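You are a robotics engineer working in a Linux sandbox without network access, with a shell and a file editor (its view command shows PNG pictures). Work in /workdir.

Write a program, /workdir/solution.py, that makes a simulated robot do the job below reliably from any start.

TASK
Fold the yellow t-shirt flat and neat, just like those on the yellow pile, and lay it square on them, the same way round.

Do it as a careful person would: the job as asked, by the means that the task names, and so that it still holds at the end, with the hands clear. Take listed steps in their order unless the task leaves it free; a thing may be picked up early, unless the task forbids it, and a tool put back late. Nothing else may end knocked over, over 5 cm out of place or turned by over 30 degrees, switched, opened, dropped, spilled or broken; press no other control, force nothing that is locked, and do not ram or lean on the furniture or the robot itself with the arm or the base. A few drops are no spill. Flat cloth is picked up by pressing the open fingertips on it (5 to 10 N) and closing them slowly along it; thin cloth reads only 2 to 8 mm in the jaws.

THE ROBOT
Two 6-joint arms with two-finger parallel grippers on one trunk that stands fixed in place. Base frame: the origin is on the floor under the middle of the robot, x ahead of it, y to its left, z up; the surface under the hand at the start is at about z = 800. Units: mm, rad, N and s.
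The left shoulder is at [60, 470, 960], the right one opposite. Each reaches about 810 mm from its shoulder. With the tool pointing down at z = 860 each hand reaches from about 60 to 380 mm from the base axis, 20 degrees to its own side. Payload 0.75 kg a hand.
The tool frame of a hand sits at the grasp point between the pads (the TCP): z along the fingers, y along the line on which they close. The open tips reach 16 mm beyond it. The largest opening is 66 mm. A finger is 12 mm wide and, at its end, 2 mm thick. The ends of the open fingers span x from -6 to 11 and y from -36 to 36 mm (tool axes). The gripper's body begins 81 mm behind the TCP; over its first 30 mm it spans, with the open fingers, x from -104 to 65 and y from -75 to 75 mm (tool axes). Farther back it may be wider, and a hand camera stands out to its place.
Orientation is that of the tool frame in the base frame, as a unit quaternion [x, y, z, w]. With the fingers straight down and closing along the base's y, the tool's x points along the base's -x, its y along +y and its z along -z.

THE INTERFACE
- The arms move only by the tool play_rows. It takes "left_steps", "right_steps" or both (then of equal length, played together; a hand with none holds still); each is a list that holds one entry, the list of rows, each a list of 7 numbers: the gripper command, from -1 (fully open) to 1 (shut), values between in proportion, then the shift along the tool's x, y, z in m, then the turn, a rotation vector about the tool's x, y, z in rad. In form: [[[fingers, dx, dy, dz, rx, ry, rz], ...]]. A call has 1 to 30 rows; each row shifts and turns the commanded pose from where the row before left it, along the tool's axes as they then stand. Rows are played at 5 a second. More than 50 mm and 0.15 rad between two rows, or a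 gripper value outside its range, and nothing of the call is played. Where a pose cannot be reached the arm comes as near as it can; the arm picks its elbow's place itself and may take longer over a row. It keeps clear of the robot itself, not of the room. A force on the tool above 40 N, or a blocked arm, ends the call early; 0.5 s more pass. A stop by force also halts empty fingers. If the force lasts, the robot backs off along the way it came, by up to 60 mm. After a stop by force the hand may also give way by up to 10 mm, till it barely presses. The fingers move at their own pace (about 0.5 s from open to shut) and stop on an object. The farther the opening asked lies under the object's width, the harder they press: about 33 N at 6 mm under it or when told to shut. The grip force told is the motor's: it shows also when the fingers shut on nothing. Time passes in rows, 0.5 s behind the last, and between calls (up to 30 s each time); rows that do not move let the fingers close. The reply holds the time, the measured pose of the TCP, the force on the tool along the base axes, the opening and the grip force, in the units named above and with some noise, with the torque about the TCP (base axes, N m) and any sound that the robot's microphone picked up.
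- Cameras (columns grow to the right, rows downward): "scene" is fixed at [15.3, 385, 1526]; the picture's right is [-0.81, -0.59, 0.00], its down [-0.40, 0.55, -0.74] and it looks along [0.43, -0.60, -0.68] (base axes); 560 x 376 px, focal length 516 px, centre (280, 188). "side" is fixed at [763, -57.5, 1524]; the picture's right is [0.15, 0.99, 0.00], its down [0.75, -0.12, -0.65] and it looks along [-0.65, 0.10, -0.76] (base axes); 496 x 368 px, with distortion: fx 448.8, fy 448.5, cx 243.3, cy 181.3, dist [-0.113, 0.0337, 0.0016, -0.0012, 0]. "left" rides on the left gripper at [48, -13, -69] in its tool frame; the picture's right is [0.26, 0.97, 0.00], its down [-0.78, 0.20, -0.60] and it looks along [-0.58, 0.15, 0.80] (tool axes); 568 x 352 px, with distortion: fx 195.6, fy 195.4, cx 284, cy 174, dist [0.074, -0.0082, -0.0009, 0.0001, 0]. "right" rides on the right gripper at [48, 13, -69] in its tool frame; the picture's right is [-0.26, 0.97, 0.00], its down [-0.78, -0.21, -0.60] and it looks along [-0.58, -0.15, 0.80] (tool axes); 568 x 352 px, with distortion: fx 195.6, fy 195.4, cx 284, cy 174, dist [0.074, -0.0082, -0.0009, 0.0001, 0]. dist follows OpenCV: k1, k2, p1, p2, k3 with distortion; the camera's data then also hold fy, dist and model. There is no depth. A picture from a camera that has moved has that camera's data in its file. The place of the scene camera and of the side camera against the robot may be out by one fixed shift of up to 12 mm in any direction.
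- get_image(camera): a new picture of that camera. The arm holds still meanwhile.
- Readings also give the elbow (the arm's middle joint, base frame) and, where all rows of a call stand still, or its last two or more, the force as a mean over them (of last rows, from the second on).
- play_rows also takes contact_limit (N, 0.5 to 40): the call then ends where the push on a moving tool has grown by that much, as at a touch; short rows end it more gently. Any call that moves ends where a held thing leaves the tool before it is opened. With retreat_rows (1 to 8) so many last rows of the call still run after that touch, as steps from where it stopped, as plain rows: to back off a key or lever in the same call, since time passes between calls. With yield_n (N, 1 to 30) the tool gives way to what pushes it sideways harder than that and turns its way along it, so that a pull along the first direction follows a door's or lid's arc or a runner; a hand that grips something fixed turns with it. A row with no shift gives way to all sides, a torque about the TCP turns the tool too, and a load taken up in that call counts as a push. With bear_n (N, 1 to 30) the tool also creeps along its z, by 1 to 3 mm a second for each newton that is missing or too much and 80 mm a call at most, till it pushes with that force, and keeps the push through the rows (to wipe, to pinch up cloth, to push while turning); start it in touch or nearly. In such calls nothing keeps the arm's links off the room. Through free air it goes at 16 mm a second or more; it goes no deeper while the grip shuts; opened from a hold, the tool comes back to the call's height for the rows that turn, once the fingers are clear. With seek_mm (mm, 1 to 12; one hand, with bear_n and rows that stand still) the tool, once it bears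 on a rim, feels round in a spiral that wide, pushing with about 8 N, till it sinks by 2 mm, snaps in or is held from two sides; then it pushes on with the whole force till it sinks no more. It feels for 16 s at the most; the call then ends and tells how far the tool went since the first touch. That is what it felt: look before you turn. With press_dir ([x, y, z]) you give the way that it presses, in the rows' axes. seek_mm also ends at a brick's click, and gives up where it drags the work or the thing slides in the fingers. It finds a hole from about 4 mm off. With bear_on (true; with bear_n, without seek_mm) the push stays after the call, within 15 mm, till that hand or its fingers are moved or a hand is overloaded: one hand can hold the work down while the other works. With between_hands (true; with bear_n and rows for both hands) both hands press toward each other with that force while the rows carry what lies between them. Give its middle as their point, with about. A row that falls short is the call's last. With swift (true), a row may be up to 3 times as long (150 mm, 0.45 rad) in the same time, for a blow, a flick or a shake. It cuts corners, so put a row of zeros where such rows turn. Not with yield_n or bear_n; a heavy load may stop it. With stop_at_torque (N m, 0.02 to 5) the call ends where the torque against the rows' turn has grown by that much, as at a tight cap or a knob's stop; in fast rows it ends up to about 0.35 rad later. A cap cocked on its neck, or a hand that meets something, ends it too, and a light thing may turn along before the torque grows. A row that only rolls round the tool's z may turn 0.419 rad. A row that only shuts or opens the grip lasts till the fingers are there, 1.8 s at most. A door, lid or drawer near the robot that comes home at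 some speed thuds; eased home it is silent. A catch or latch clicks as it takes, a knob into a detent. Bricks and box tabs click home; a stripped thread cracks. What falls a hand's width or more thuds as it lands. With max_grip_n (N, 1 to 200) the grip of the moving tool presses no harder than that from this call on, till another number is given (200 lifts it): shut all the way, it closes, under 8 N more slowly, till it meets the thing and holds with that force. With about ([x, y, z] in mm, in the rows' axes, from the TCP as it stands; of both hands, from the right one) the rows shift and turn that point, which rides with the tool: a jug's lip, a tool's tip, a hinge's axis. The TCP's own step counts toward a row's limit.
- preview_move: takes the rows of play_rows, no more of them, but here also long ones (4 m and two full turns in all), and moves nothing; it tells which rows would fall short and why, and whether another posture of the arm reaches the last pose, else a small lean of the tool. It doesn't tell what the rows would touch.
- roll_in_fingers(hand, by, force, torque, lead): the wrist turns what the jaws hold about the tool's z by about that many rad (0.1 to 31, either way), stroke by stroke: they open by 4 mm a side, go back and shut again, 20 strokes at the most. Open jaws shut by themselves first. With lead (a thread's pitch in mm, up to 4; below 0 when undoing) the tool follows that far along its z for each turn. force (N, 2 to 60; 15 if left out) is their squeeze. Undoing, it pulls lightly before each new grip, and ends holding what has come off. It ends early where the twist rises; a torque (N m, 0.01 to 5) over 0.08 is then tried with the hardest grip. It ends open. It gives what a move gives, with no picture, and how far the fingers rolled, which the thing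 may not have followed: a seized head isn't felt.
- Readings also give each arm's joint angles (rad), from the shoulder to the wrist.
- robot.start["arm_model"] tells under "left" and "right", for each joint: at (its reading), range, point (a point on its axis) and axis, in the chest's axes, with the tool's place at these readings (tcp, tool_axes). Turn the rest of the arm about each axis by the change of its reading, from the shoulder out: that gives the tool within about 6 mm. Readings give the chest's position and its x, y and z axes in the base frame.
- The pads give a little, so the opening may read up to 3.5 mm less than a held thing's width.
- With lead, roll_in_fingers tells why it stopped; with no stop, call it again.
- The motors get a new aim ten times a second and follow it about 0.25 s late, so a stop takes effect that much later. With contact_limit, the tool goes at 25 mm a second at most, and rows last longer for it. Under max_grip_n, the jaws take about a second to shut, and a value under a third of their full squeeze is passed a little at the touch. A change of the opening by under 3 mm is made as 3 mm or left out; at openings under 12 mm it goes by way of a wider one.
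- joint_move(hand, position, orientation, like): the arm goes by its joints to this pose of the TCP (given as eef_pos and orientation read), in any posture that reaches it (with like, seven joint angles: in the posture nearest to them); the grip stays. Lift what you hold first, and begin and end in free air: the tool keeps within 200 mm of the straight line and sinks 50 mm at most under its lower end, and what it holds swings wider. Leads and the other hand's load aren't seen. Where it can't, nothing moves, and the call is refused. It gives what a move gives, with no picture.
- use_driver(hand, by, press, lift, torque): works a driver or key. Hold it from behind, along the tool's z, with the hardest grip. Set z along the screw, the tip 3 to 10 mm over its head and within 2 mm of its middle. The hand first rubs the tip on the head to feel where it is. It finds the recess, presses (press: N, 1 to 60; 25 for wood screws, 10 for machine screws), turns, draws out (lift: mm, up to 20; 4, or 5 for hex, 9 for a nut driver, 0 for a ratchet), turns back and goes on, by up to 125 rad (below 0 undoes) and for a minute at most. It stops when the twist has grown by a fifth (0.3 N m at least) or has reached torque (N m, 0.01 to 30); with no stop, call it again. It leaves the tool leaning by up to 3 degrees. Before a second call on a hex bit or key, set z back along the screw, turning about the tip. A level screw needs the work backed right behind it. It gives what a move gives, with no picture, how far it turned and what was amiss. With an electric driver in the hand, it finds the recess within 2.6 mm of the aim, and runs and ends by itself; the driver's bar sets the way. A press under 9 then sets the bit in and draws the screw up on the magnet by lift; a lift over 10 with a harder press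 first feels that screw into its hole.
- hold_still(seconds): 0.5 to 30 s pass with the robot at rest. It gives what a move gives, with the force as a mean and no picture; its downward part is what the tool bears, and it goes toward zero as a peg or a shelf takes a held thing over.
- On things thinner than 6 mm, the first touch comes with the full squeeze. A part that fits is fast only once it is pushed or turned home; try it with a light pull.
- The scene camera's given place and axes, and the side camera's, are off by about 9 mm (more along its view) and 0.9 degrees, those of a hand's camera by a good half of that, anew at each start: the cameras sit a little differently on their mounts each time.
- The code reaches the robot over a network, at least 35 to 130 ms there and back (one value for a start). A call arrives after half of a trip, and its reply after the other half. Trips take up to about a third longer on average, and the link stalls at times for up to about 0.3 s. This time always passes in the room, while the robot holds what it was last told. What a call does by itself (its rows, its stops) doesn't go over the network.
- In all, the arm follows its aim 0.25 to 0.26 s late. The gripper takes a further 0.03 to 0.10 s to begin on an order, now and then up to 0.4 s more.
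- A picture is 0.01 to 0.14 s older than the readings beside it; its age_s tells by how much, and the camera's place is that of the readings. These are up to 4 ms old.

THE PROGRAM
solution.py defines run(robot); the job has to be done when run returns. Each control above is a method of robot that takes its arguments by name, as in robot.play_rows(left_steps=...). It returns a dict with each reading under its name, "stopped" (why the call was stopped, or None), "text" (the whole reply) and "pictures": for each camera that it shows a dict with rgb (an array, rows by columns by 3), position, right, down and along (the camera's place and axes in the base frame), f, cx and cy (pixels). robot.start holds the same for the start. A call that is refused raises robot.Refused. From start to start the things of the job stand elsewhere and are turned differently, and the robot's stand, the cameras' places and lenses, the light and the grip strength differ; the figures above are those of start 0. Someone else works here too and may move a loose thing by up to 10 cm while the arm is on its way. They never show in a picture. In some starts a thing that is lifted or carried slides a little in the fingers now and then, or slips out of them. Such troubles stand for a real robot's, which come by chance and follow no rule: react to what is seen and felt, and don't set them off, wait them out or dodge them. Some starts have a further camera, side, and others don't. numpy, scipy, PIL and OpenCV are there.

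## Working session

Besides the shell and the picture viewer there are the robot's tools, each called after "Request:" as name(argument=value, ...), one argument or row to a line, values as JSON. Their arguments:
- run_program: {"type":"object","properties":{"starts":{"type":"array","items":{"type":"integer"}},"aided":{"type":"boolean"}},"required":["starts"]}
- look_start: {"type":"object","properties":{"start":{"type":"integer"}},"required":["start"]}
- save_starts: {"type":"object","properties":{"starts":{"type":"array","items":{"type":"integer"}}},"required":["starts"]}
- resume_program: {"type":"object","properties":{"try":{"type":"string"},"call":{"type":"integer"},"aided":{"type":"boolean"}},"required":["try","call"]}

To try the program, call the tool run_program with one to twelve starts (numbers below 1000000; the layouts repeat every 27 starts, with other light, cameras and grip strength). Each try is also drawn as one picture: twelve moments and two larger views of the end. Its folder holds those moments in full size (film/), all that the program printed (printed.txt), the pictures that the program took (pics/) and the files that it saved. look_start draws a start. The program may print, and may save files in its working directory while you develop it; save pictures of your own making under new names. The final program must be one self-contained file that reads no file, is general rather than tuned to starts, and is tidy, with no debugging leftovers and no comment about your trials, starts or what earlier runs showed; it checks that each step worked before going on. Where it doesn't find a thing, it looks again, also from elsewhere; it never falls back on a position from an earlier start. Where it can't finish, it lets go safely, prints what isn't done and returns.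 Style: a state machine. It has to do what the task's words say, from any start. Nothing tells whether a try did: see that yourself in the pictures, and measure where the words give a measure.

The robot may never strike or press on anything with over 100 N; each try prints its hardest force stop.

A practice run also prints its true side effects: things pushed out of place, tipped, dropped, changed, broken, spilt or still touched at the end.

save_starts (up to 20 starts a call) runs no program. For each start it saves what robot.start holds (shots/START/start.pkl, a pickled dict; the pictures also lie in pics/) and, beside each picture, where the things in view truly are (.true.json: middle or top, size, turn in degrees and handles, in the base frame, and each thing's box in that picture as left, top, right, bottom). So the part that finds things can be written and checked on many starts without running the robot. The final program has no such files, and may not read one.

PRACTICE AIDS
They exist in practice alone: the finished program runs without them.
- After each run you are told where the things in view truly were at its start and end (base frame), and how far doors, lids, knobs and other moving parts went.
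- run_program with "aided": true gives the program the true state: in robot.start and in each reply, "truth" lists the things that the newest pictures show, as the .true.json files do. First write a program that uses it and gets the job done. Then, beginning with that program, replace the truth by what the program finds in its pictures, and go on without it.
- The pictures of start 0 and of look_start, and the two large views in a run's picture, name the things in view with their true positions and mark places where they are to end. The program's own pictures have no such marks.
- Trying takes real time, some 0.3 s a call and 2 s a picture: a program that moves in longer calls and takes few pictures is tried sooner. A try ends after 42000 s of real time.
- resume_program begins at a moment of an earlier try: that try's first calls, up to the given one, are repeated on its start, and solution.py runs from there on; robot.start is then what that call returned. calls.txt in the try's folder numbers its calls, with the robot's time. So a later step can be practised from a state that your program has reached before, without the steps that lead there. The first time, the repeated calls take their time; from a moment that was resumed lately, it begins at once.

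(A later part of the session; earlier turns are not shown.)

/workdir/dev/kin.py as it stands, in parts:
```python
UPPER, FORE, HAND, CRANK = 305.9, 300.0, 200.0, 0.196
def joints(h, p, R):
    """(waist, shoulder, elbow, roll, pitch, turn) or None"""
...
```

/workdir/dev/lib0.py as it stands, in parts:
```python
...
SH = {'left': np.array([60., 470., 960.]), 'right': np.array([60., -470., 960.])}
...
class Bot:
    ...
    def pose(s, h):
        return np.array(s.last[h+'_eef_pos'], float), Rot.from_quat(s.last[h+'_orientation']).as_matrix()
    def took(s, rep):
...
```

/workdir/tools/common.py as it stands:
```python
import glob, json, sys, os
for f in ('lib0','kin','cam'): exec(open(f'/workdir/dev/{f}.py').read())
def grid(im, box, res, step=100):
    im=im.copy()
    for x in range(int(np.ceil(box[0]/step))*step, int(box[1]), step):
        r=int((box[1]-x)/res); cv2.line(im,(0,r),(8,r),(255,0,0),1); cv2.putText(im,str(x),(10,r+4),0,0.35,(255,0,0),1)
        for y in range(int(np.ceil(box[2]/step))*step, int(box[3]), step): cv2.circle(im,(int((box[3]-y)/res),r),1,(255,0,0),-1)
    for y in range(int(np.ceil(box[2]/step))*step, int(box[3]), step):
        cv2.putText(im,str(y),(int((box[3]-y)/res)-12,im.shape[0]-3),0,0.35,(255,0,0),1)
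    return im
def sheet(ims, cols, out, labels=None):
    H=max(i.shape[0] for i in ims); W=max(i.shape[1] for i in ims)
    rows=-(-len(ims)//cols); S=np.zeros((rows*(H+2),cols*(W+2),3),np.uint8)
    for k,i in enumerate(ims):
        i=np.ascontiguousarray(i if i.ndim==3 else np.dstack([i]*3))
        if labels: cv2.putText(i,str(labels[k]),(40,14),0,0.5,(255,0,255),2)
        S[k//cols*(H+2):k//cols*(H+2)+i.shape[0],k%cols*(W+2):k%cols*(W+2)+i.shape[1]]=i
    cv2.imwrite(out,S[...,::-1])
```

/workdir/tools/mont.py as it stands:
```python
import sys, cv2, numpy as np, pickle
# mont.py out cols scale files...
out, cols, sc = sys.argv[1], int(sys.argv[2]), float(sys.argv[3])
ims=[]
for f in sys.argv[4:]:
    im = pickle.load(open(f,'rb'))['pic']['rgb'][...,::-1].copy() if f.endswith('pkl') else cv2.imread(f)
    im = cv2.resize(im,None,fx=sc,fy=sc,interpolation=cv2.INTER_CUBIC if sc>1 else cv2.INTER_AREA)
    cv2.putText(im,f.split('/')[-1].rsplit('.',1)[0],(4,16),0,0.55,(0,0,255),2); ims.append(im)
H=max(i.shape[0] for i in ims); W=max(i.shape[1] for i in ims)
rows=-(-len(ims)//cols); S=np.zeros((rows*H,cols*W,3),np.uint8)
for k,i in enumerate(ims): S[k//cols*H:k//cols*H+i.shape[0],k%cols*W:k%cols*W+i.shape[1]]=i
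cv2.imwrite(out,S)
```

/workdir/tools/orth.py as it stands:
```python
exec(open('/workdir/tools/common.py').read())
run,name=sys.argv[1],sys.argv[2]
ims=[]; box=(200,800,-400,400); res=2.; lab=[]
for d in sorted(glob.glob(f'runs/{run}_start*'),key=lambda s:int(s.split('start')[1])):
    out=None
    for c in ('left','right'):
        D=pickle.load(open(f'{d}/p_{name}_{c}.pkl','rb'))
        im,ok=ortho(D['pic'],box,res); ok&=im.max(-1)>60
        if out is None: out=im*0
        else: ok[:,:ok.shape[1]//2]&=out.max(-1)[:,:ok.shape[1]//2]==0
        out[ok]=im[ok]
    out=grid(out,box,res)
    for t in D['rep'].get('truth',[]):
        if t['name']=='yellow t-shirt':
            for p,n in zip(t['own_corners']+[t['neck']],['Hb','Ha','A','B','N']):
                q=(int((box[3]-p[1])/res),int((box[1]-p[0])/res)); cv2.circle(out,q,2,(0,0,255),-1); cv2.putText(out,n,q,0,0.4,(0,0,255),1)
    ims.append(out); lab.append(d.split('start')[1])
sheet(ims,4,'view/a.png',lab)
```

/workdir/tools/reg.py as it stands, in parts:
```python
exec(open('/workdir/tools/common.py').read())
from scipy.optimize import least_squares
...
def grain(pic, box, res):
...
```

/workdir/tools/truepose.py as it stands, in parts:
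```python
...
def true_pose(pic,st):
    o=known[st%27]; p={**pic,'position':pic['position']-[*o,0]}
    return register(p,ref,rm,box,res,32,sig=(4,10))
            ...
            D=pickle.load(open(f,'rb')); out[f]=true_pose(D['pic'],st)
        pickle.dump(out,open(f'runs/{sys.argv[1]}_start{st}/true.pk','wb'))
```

View /workdir/start0/pics/000_side.png

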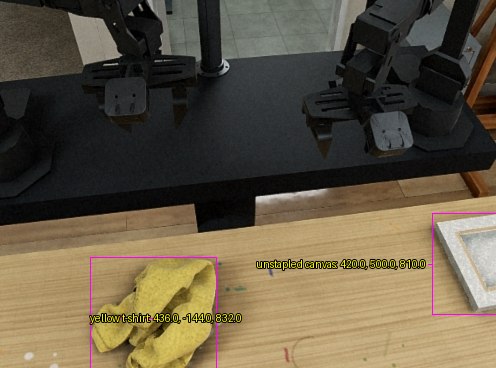

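```bash
cd /workdir; export OMP_NUM_THREADS=1; python3 tools/orth.py 007 s1; ls runs/007_start0; cat runs/007_start0/log.txt | head -80
```

```text
calls.txt
film
film.png
log.txt
p_cal0_left.pkl
p_cal0_right.pkl
p_cal1_left.pkl
p_cal1_right.pkl
p_cal2_left.pkl
p_cal2_right.pkl
p_cal3_left.pkl
p_cal3_right.pkl
p_cal4_left.pkl
p_cal4_right.pkl
p_cal5_left.pkl
p_cal5_right.pkl
p_cal6_left.pkl
p_cal6_right.pkl
p_heap_right.pkl
p_hem_scene.pkl
p_pile_right.pkl
p_pile_scene.pkl
p_pile_side.pkl
p_s1_left.pkl
p_s1_right.pkl
p_s1c_left.pkl
p_s1c_right.pkl
p_s2_left.pkl
p_s2_right.pkl
p_s3_left.pkl
p_s3_right.pkl
p_s3_scene.pkl
p_s3_side.pkl
p_s3b_left.pkl
p_s3b_right.pkl
p_s3c_left.pkl
p_s3c_right.pkl
pics
printed.txt
solution.py
true.pk
   truth  [[414, -87, 801], [462, -137, 801], [427, -250, 804], [400, -172, 801]] neck [403.0, -159.0, 859.0] open 0.18
var 1
cal0 t=1.0 wall=4 stop=None
   l p=[ 326.5  170.1 1151.3] err=[-3.5  0.1  1.3] rerr=[-0.2 -0.3 -0. ] F=[-3.1, 3.2, -2.2] open=66.1
   r p=[ 327.9 -172.7 1149.9] err=[-2.1 -2.7 -0.1] rerr=[ 0.3 -0.2 -0. ] F=[-2.3, -3.2, -3.5] open=66.1
cal1 t=2.3 wall=12 stop=None
   l p=[ 448.9  196.9 1007.1] err=[-1.1 -3.1  7.1] rerr=[-0.3 -0.3 -0.1] F=[1.0, -0.8, 0.6] open=66.1
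   r p=[ 448.  -198.  1007.9] err=[-2.   2.   7.9] rerr=[ 0.8 -0.5  0. ] F=[1.3, 1.3, 1.4] open=66.1
cal2 t=4.0 wall=21 stop=None
   l p=[ 447.4  198.8 1051.4] err=[-2.6 -1.2  1.4] rerr=[-0.3  0.2  0.5] F=[-4.7, 3.2, -2.4] open=66.1
   r p=[ 449.2 -200.7 1051.7] err=[-0.8 -0.7  1.7] rerr=[ 0.5  0.3 -0.5] F=[-4.3, -2.2, -2.5] open=66.1
cal3 t=5.7 wall=34 stop=None
   l p=[ 424.   197.8 1191.1] err=[ 4.  -2.2 -8.9] rerr=[0.8 1.2 0.3] F=[2.2, -1.4, 2.2] open=66.1
   r p=[ 423.8 -199.9 1187.6] err=[  3.8   0.1 -12.4] rerr=[-0.6  1.5 -0.3] F=[1.5, 0.7, 1.7] open=66.1
cal4 t=7.4 wall=49 stop=None
   l p=[ 450.7  199.4 1058.8] err=[ 0.7 -0.6  8.8] rerr=[-0.5 -0.8 -0.7] F=[-0.3, -1.3, 1.4] open=66.1
   r p=[ 450.6 -197.2 1055.7] err=[0.6 2.8 5.7] rerr=[ 0.5 -0.5  0.7] F=[-1.7, -1.1, -0.3] open=66.1
cal5 t=9.0 wall=61 stop=None
   l p=[597.  161.4 949.8] err=[-3.   1.4 -0.2] rerr=[ 0.1  0.9 -0.2] F=[-4.2, 3.4, 0.8] open=66.1
   r p=[ 596.8 -161.3  949.3] err=[-3.2 -1.3 -0.7] rerr=[0.3 1.  0.3] F=[-4.6, -2.3, -0.5] open=66.1
cal6 t=10.5 wall=73 stop=None
   l p=[ 384.8  248.7 1047.3] err=[ 4.8 -1.3 -2.7] rerr=[ 0.2  0.2 -0.8] F=[2.7, -2.9, 1.9] open=66.1
   r p=[ 384.4 -247.1 1040.5] err=[ 4.4  2.9 -9.5] rerr=[0.1 0.2 0.8] F=[2.5, 2.0, 0.9] open=66.1
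   truth  [[414, -87, 801], [462, -137, 801], [427, -250, 804], [400, -172, 801]] neck [403.0, -159.0, 859.0] open 0.18
pinched t=21.9 wall=861 stop=None
   l p=[ 331.8  330.3 1097.9] err=[ 1.8  0.3 -2.1] rerr=[-0.2  0.7  0.2] F=[1.7, -1.2, 0.4] open=66.1
   r p=[ 433.4 -225.   820.3] err=[ 5.1 10.1 16.3] rerr=[ 2.2 -1.7 -0.2] F=[0.6, 4.2, 16.9] open=8.7
high t=24.1 wall=979 stop=None
   l p=[ 331.6  330.4 1097.9] err=[ 1.6  0.4 -2.1] rerr=[-0.2  0.7  0.2] F=[1.1, -1.0, 0.8] open=66.1
   r p=[ 455.8 -249.8 1322. ] err=[  5.8   0.2 -18. ] rerr=[-0.4  2.2 -0.1] F=[0.6, -0.1, -2.1] open=3.8
laid t=27.8 wall=1125 stop=None
   l p=[ 331.3  330.6 1098. ] err=[ 1.3  0.6 -2. ] rerr=[-0.2  0.7  0.2] F=[2.6, -0.2, -0.3] open=66.1
   r p=[421.2 137.7 851.7] err=[ 1.2 -2.3  1.7] rerr=[-0.4  0.1  0.1] F=[-3.9, -7.0, 0.4] open=3.8
!!! OFF rows=4 dt=1.7 t=29.5 wall=1186 stop=None
   l p=[ 331.2  330.7 1098.2] err=[ 1.2  0.7 -1.8] rerr=[-0.2  0.7  0.2] F=[1.7, -0.9, 0.9] open=66.1
   r p=[421.1 139.4 915.1] err=[  1.1  -0.6 -34.9] rerr=[-2.3  1.2 -0.1] F=[-1.0, -0.5, -1.0] open=66.1
   truth s1 [[448, -213, 802], [484, -108, 803], [448, 161, 823], [521, -250, 801]] neck [515.0, -17.0, 803.0] open 0.31
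   truth s1 [[448, -213, 802], [484, -108, 803], [448, 161, 823], [521, -250, 801]] neck [515.0, -17.0, 803.0] open 0.31
   NOTE ['stopped in row 10 (right hand): the held thing left the tool; the commanded pose is now the measured one']
STOPPED stopped in row 10 (right hand): the held thing left the tool; the commanded pose is now the measured one
pinched t=36.1 wall=1356 stop=stopped in row 10 (right hand): the held thing left the tool; the commanded pose is now the measured one
   l p=[454.3 142.6 819.6] err=[0. 0. 0.] rerr=[0. 0. 0.] F=[-0.7, -0.7, 7.3] open=16.5
   r p=[ 453.6 -188.3  821.2] err=[0. 0. 0.] rerr=[0. 0. 0.] F=[-0.2, 1.0, 7.8] open=15.1
!!! OFF rows=7 dt=2.0 t=38.1 wall=1479 stop=None
   l p=[ 512.2  203.9 1202.4] err=[ -7.8 -36.1 -17.6] rerr=[-1.9  2.9 -3.6] F=[-0.9, -20.5, -1.8] open=6.4
   r p=[ 510.1 -204.2 1197.9] err=[ -9.9  35.8 -22.1] rerr=[0.9 3.  4.3] F=[-1.4, 20.4, -3.5] open=10.4
two t=38.1 wall=1479 stop=None
   l p=[ 512.2  203.9 1202.4] err=[ -7.8 -36.1 -17.6] rerr=[-1.9  2.9 -3.6] F=[-0.9, -20.5, -1.8] open=6.4
   r p=[ 510.1 -204.2 1197.9] err=[ -9.9  35.8 -22.1] rerr=[0.9 3.  4.3] F=[-1.4, 20.4, -3.5] open=10.4
!!! OFF rows=11 dt=2.8 t=40.9 wall=1625 stop=None
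   l p=[334.1 208.4 852.4] err=[  4.1 -31.6  17.4] rerr=[-5.2 -2.6 -0.3] F=[1.2, -32.9, 0.3] open=7.2
   r p=[ 330.4 -212.9  851.6] err=[ 0.4 27.1 16.6] rerr=[ 4.5 -2.5  1.1] F=[1.2, 32.9, 1.0] open=10.7
down t=40.9 wall=1625 stop=None
   l p=[334.1 208.4 852.4] err=[  4.1 -31.6  17.4] rerr=[-5.2 -2.6 -0.3] F=[1.2, -32.9, 0.3] open=7.2
   r p=[ 330.4 -212.9  851.6] err=[ 0.4 27.1 16.6] rerr=[ 4.5 -2.5  1.1] F=[1.2, 32.9, 1.0] open=10.7
   truth s2 [[343, -252, 806], [430, -116, 802], [244, -158, 657], [440, -303, 801]] neck [322.0, -97.0, 804.0] open 0.23
   truth s2 [[343, -252, 806], [430, -116, 802], [244, -158, 657], [440, -303, 801]] neck [322.0, -97.0, 804.0] open 0.23
   NOTE ['stops so far: 1, the hardest at 40 N', 'stopped in row 11 (left hand): the force on the tool passed its limit at 40 N (the readings are from after the stop); the commanded pose is now the measured one']
STOPPED stopped in row 11 (left hand): the force on the tool passed its limit at 40 N (the readings are from after the stop); the commanded pose is now the measured one
pinched t=47.0 wall=1801 stop=stopped in row 11 (left hand): the force on the tool passed its limit at 40 N (the readings are from after the stop); the commanded pose is now the measured one
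   l p=[ 417.8 -132.4  829.2] err=[0. 0. 0.] rerr=[0. 0. 0.] F=[1.4, -1.9, 2.0] open=53.9
   r p=[ 343.1 -231.4  824.6] err=[0. 0. 0.] rerr=[0. 0. 0.] F=[-2.4, -2.5, 11.0] open=47.3
   NOTE ['stops so far: 1, the hardest at 40 N']
hem t=49.7 wall=1910 stop=None
   l p=[ 507.4  151.3 1282.4] err=[ 7.4  1.3 -7.6] rerr=[ 0.3  1.6 -0.2] F=[1.6, -0.5, -0.5] open=0.0
   r p=[ 507.5 -143.8 1269.3] err=[  7.5   6.2 -20.7] rerr=[-1.7  2.  -0.3] F=[-0.6, -1.1, -2.7] open=9.9
   truth  [[538, -130, 1253], [627, -165, 1175], [488, -106, 944], [549, -183, 1169]] neck [586.0, -81.0, 1137.0] open 0.11
   NOTE ['stops so far: 1, the hardest at 40 N']
down t=52.7 wall=2021 stop=None
   l p=[294.7 147.  848.5] err=[ 4.7 -3.  13.5] rerr=[-1.6 -1.1 -0.1] F=[0.8, -0.3, 1.4] open=0.0
   r p=[ 296.5 -146.8  841.3] err=[6.5 3.2 6.3] rerr=[ 1.1 -1.3 -0. ] F=[1.1, 0.0, 1.8] open=9.6
   NOTE ['stops so far: 1, the hardest at 40 N']
   NOTE ['stops so far: 1, the hardest at 40 N']
   truth s3 [[290, -174, 805], [415, -178, 830], [572, -154, 802], [355, -215, 801]] neck [433.0, -72.0, 841.0] open 0.27
   truth s3 [[290, -174, 805], [415, -178, 830], [572, -154, 802], [355, -215, 801]] neck [433.0, -72.0, 841.0] open 0.27
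   NOTE ['stops so far: 1, the hardest at 40 N']
   NOTE ['stops so far: 1, the hardest at 40 N']
end t=59.8 wall=2104 stop=None
   l p=[ 420.2  200.2 1195. ] err=[ 0.2  0.2 -5. ] rerr=[0.1 1.  0.2] F=[0.9, -0.7, -0.2] open=65.5
   r p=[ 422.6 -197.7 1189.6] err=[  2.6   2.3 -10.4] rerr=[-0.9  1.1 -0.1] F=[3.0, 2.0, 2.5] open=66.1
```

View /workdir/view/a.png

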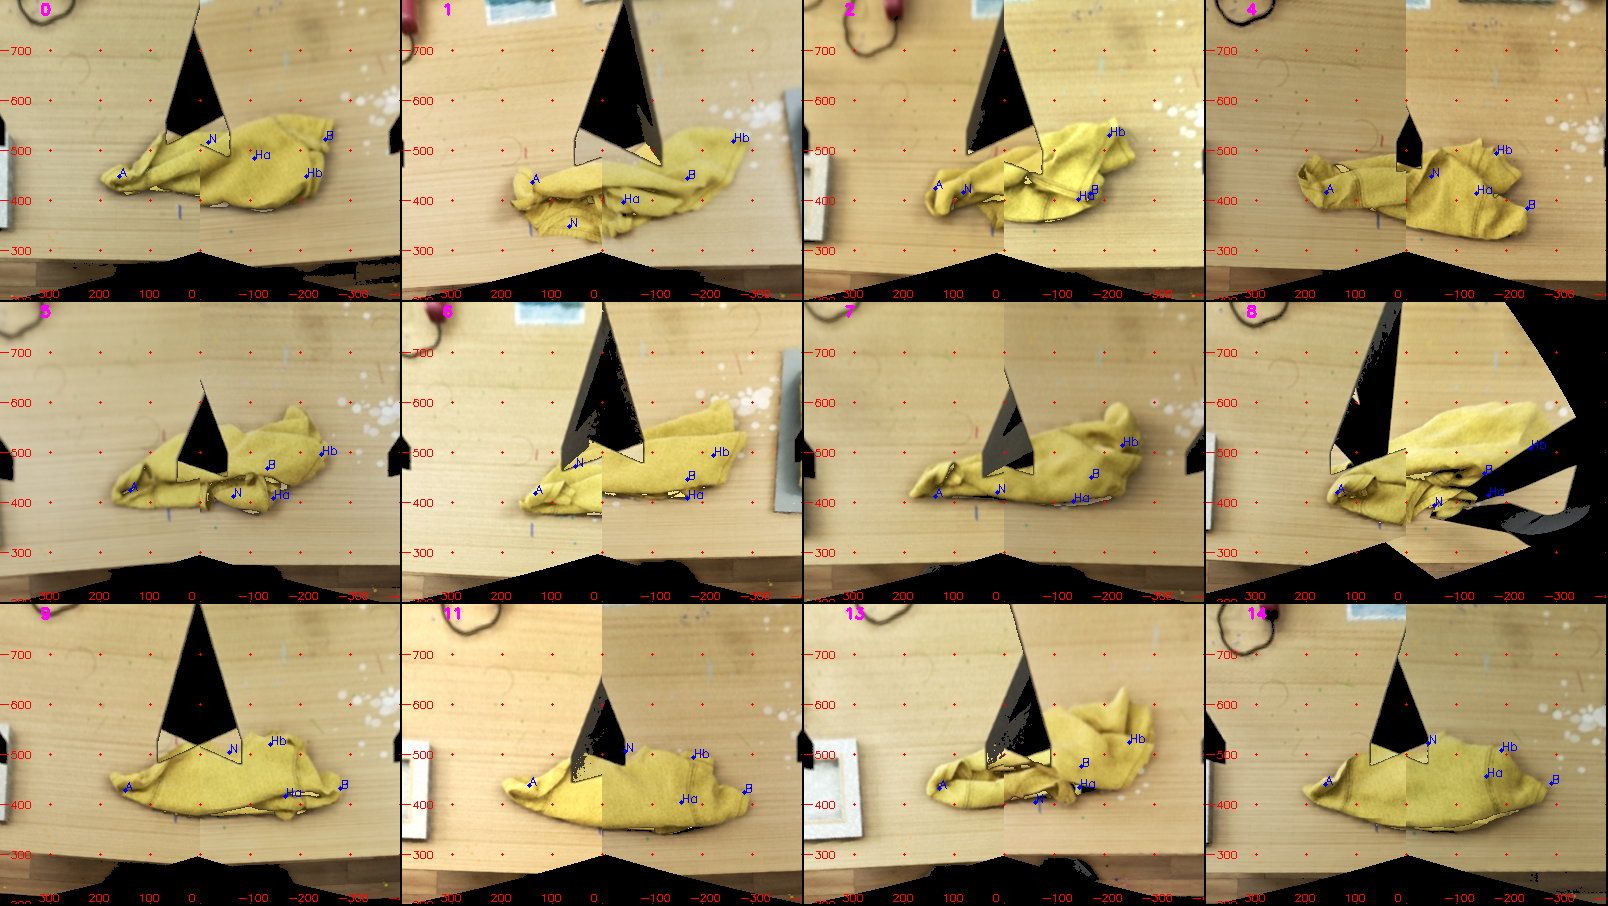

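```bash
cd /workdir; export OMP_NUM_THREADS=1; python3 tools/mont.py view/b.png 3 1.0 runs/007_start0/p_pile_right.pkl runs/007_start0/p_heap_right.pkl runs/007_start0/p_s1c_right.pkl runs/007_start4/p_s2_right.pkl runs/007_start4/p_s3c_right.pkl runs/007_start4/p_hem_scene.pkl; cat dev/e3.py
```

```text
def run(robot):
    b = Bot(robot); t0 = time.time(); print('wall', t0 % 100000)
    T = b.truth(); c = np.array(T['centre'][:2]); A = np.array(T['own_corners'][2][:2])
    var = 0 if abs(c[1]+144) < 5 else 1 if abs(c[1]+83) < 5 else 2
    u = (A-c)/np.linalg.norm(A-c); g = A-u*15
    yaw = np.degrees(np.arctan2(u[1], u[0]))+90
    b.go({'right': at('right', [*g, 950], yaw), 'left': at('left', [350, 250, 1100], 0)}, speed=240)
    b.ppinch({'right': (g, tool(yaw))})
    yl = [0, 60, -50][var]
    b.go({'right': at('right', [*g, 950], yaw)}, {'right': at('right', [450, -50, 1150], yl, 30)}, {'right': at('right', [450, 20, 1340], yl, 70)}, speed=240); b.show('high')
    b.pic('scene', 'hang'); b.truth()
    b.go({'right': at('right', [450, -40, 1240], yl, 55)}, {'right': at('right', [450, -170, 1040], yl, 25)}, {'right': at('right', [450, -330, 860], yl, 0), 'left': at('left', [380, 100, 1080], -30, 0)}, speed=240); b.show('laid')
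    b.pic('left', 'laid'); T = b.truth(); b.pic('scene', 'laid')
    B = np.array(T['own_corners'][3][:2]); c = np.array(T['centre'][:2]); u = (B-c)/np.linalg.norm(B-c); g = B-u*15
    R = lean_for('left', [*g, 866], 0)
    b.ppinch({'left': (g, R)}); b.pic('left', 'g')
    b.go({'left': at('left', [450, 170, 1000], 0, 20), 'right': at('right', [450, -230, 1000], 0, 20)},
         {'left': at('left', [520, 215, 1270], 0, 60), 'right': at('right', [520, -215, 1270], 0, 60)}, speed=240, hold=2); b.show('two')
    b.pic('scene', 'two'); b.truth(); b.pic('side', 'two')
    b.go({'left': at('left', [600, 215, 1180], 0, 60), 'right': at('right', [600, -215, 1180], 0, 60)},
         {'left': at('left', [500, 215, 1000], 0, 30), 'right': at('right', [500, -215, 1000], 0, 30)},
         {'left': at('left', [350, 215, 835], 0, 0), 'right': at('right', [350, -215, 835], 0, 0)}, speed=240); b.show('down')
    b.go({'left': at('left', [350, 215, 835], 0, 0, -1), 'right': at('right', [350, -215, 835], 0, 0, -1)},
         {'left': at('left', [350, 215, 900], 0, 0, -1), 'right': at('right', [350, -215, 900], 0, 0, -1)},
         {'left': at('left', [380, 150, 1200], 0, 0, -1), 'right': at('right', [380, -150, 1200], 0, 0, -1)}, speed=240); b.show('look')
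    b.pic('left', 'end'); b.truth(); b.pic('right', 'end'); b.pic('scene', 'end'); b.pic('side', 'end')
    print('wall', time.time() % 100000, time.time()-t0)
```

View /workdir/view/b.png

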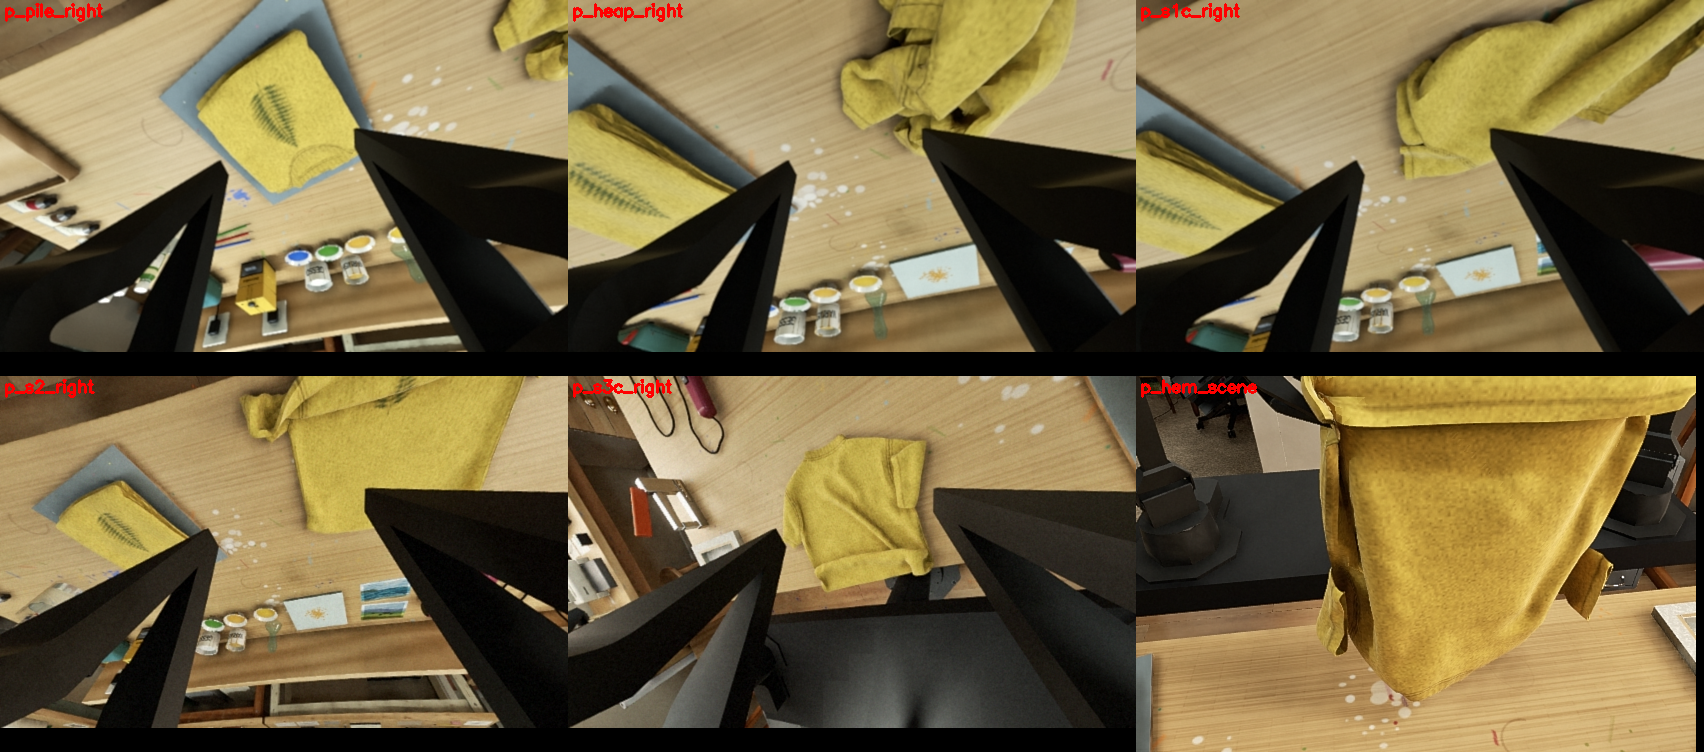

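```bash
cd /workdir; export OMP_NUM_THREADS=1; cat > tools/fitmodel.py <<'E'
exec(open('/workdir/tools/common.py').read())
from scipy.optimize import least_squares
def axes(h,p,R):
    q=joints(h,p,R); S=SH[h]; Z=np.array([0,0,1.]); Y=np.array([-np.sin(q[0]),np.cos(q[0]),0]); X=np.cross(Y,Z)
    a1=q[1]+CRANK; a2=q[1]+q[2]
    E=S+UPPER*(X*np.sin(a1)+Z*np.cos(a1)); F=X*np.sin(a2)+Z*np.cos(a2); W=E+FORE*F
    P=Rot.from_rotvec(F*q[3]).apply(Y)
    return np.array([Z,Y,Y,F,P,R[:,2]]),np.array([S,S,E,W,W,W])
D=[]
for d in sorted(glob.glob('runs/007_start*')):
    st=int(d.split('start')[1]); T=pickle.load(open(d+'/true.pk','rb'))
    for f,(x,n,e) in T.items():
        P=pickle.load(open(f,'rb')); h=P['cam']; rep=P['rep']
        p=np.array(rep[h+'_eef_pos']); R=Rot.from_quat(rep[h+'_orientation']).as_matrix()
        if n<25 or e>0.8: continue
        A,O=axes(h,p,R); c=np.array(P['pic']['position'])
        J=np.zeros((6,12)); J[:3,:6]=A.T; J[3:,:6]=np.cross(A,c-O).T*np.pi/180
        J[:3,6:9]=R; J[3:,9:]=R
        # gravity torques
        W=O[3]; E=O[2]; S=O[0]; ms=[((S+E)/2,.8,2),((E+W)/2,.6,3),(W+R[:,2]*80,.7,6),(c,.1,6)]
        tau=np.array([sum(m*A[j]@np.cross(q-O[j],[0,0,-9.81e-3]) for q,m,k in ms if j<k) for j in range(6)])
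        D.append(dict(st=st,h=h,f=f,x=x,J=J,tau=tau,n=n,c=c,al=np.array(P['pic']['along'])))
print(len(D))
keys=sorted({(d['st'],d['h']) for d in D})
def weight(d):
    # error metric: displacement of table points
    c=d['c']; rows=[]
    a=d['al']*[1,1,0]; 
    for dx,dy in((0,0),(120,120),(120,-120),(-120,120),(-120,-120)):
        P=np.array([c[0]+dx+a[0]*100,c[1]+dy+a[1]*100,800.]); r=P-c
        M=np.c_[np.eye(2),-r[:2]/r[2]]
        K=np.array([[0,r[2],-r[1]],[-r[2],0,r[0]],[r[1],-r[0],0]])*np.pi/180
        rows.append(np.c_[M@K,M])
    return np.vstack(rows)
for mode in ('offsets','sag','sag+lash'):
    n=len(keys)*12+12; A=[];b=[]
    for d in D:
        k=keys.index((d['st'],d['h'])); M=np.zeros((6,n)); M[:,k*12:k*12+12]=d['J']
        if mode!='offsets': M[:,-12:-6]=d['J'][:,:6]*d['tau']
        if mode=='sag+lash': M[:,-6:]=d['J'][:,:6]*np.tanh(d['tau']/0.05)
        Wt=weight(d)/4; A.append(Wt@M); b.append(Wt@d['x'])
    A=np.vstack(A); b=np.concatenate(b)
    pr=np.r_[np.tile(1/np.array([1,1,1,2,2,3,.4,.4,.4,3,3,3]),len(keys)),np.full(12,.1)]
    w=np.ones(len(b))
    for it in range(5):
        x=np.linalg.lstsq(np.r_[A*w[:,None],np.diag(pr)],np.r_[b*w,np.zeros(n)],rcond=None)[0]; r=(A@x-b); w=np.repeat(1/np.sqrt(1+(r.reshape(-1,10)**2).mean(1)),10)
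    e=np.sqrt((r.reshape(-1,10)**2).mean(1)*2)*4; e0=np.sqrt((b.reshape(-1,10)**2).mean(1)*2)*4
    np.set_printoptions(precision=2)
    print(mode,'raw',np.percentile(e0,[50,90]),'res',np.percentile(e,[50,75,90,97]),'shared',x[-12:])
    print(' std',x[:-12].reshape(-1,12).std(0),'mean',x[:-12].reshape(-1,12).mean(0))
    for k in ['cal%d'%i for i in range(7)]+['pile','heap']:
        print('   ',k,np.round(np.median([ee for ee,d in zip(e,D) if k in d['f']] or [0]),1),len([1 for d in D if k in d['f']]),end=';')
    print()
np.set_printoptions(precision=1)
for k,kk in enumerate(keys): print(kk,x[k*12:k*12+12])
E
python3 tools/fitmodel.py
```

```text
118
offsets raw [17.41 31.63] res [2.3  3.23 4.32 6.67] shared [-0. -0. -0. -0. -0. -0. -0. -0. -0. -0. -0. -0.]
 std [0.95 0.39 0.45 2.11 1.68 2.36 0.24 0.16 0.05 2.57 2.07 2.41] mean [-0.14 -0.56 -0.35  0.1   0.65  0.05 -0.12 -0.03 -0.    0.8   0.42  0.39]
    cal0 2.1 14;    cal1 2.1 19;    cal2 1.5 8;    cal3 3.3 13;    cal4 1.8 12;    cal5 3.2 20;    cal6 2.4 21;    pile 3.6 1;    heap 2.2 10;
sag raw [17.41 31.63] res [2.28 3.12 4.16 6.17] shared [ 0.   -0.   -0.17 -4.61 -0.4   7.91 -0.    0.   -0.   -0.    0.   -0.  ]
 std [0.95 0.4  0.44 2.1  1.67 2.37 0.24 0.19 0.05 2.59 2.06 2.49] mean [-0.13 -0.31 -0.03  0.16  0.84  0.04 -0.1  -0.12 -0.    0.56  0.34 -0.23]
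    cal0 2.1 14;    cal1 2.1 19;    cal2 1.5 8;    cal3 3.1 13;    cal4 1.7 12;    cal5 2.7 20;    cal6 2.3 21;    pile 3.2 1;    heap 2.3 10;
sag+lash raw [17.41 31.63] res [2.13 2.91 4.23 6.33] shared [-0.    0.23 -0.78  2.41 -0.79 -0.06  0.   -2.41  2.87 -0.62  0.17  0.8 ]
 std [0.95 0.41 0.44 2.1  1.68 2.36 0.23 0.2  0.05 2.6  2.1  2.45] mean [-0.13 -0.    0.    0.19  0.34  0.02 -0.09 -0.14 -0.   -0.09  0.35  0.41]
    cal0 2.0 14;    cal1 2.1 19;    cal2 1.5 8;    cal3 2.5 13;    cal4 1.4 12;    cal5 2.8 20;    cal6 2.1 21;    pile 3.0 1;    heap 2.3 10;
(0, 'left') [ 0.9  0.2 -0.1 -0.3  1.  -0.5  0.1  0.3 -0.   4.2 -0.7 -0.7]
(0, 'right') [-0.5 -0.2  0.6  1.5 -1.1  4.3 -0.2 -0.2  0.1  1.8 -1.4  0.4]
(1, 'left') [-0.4  0.4  0.   2.9 -1.   5.   0.  -0.5  0.1 -2.4 -0.4  0.5]
(1, 'right') [-0.  -0.8  1.1  1.  -2.2  1.2 -0.7 -0.2 -0.1  2.7  6.9 -3.2]
(2, 'left') [-0.8  0.2  0.2  4.5  0.4 -2.   0.2 -0.1 -0.   1.6 -2.4 -2.2]
(2, 'right') [-0.1 -0.1  0.3  0.3 -1.   0.3 -0.3 -0.3 -0.  -1.5  1.2  1.4]
(4, 'left') [ 0.7  0.2  0.4 -1.  -1.8 -1.8 -0.3 -0.2 -0.1 -4.3  3.1  6.4]
(4, 'right') [ 0.6  0.5  0.4 -3.2 -0.6 -1.6 -0.2 -0.4 -0.1 -5.2  0.3  5.5]
(5, 'left') [-1.4  0.2 -0.6 -4.  -3.3  2.4 -0.2 -0.1  0.  -1.2  0.1  0.3]
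(5, 'right') [-2.8 -0.7  0.5 -1.5  5.  -2.5  0.3 -0.5 -0.  -2.3 -3.3  1.1]
(6, 'left') [-0.4 -0.5 -0.1  2.8 -0.2 -2.   0.2 -0.2 -0.  -0.2 -1.9 -1.1]
(6, 'right') [-0.9  0.2 -0.3  1.8  1.5  0.8 -0.4 -0.1 -0.   2.6  2.1 -1.3]
(7, 'left') [ 1.9  0.1 -0.1 -3.2  0.6  1.7 -0.1 -0.3  0.  -5.3  1.9  1.2]
(7, 'right') [-0.6  0.1 -0.4  1.1  1.5 -1.9 -0.1 -0.4 -0.  -0.9 -0.9 -1.6]
(8, 'left') [ 1.2 -0.2  0.1 -1.3  0.5 -2.6 -0.2  0.1 -0.1  1.   1.9  0.4]
(8, 'right') [-0.5  0.3 -0.4  0.6  1.6 -0.4 -0.3 -0.3 -0.   0.4 -0.2 -1. ]
(9, 'left') [ 0.2 -0.4 -0.2 -1.2  1.1 -5.5 -0.   0.2 -0.1  2.  -0.5 -0.8]
(9, 'right') [-0.7  0.3 -1.1  1.5  2.5  2.6 -0.3 -0.1  0.   3.   1.7 -1.3]
(11, 'left') [ 0.6  0.1 -0.2 -0.2 -0.8 -1.5  0.1  0.1 -0.  -0.1 -0.   0.4]
(11, 'right') [ 0.2  0.5 -0.1 -1.1 -0.2  2.1  0.1 -0.2  0.1 -0.9 -1.7  3.9]
(13, 'left') [ 0.9  0.2  0.2  0.6  0.8  2.3  0.1  0.   0.  -0.2  1.1  0. ]
(13, 'right') [-1.2 -0.2 -0.3  3.5  1.8  0.3 -0.4  0.2 -0.   3.7  2.5 -1.8]
(14, 'left') [-0.1 -1.   0.2  1.   0.8  0.3 -0.1 -0.1  0.   1.5 -0.  -1.7]
(14, 'right') [ 0.   0.6  0.1 -1.8  1.3 -0.4  0.2 -0.1 -0.  -2.3 -1.   5. ]
```

```bash
cd /workdir; export OMP_NUM_THREADS=1
cat > /tmp/v.py <<'E'
exec(open('/workdir/tools/reg.py').read())
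ims=[];box=(250,800,-450,450)
for st in (5,):
  for h in ('left','right'):
    for k in range(7):
        D=pickle.load(open(f'runs/007_start{st}/p_cal{k}_{h}.pkl','rb'))
        a,m=grain(D['pic'],box,2.5)
        ims.append(((a*100+128)*m).astype(np.uint8))
sheet(ims,4,'view/a.png',list(range(7))*2)
print({k:(v if k!='rgb' else 0) for k,v in D['pic'].items()})
E
python3 /tmp/v.py
```

```text
{'position': array([ 357.9, -206.6, 1113.3]), 'right': array([ 0.8,  0.6, -0. ]), 'down': array([ 0.5, -0.7,  0.6]), 'along': array([ 0.3, -0.5, -0.8]), 'f': 195.6, 'cx': 284.0, 'cy': 174.0, 'fy': 195.4, 'dist': array([ 0.1, -0. , -0. ,  0. ,  0. ]), 'model': 'radial', 'age_s': 0.032, 'rgb': 0}
```

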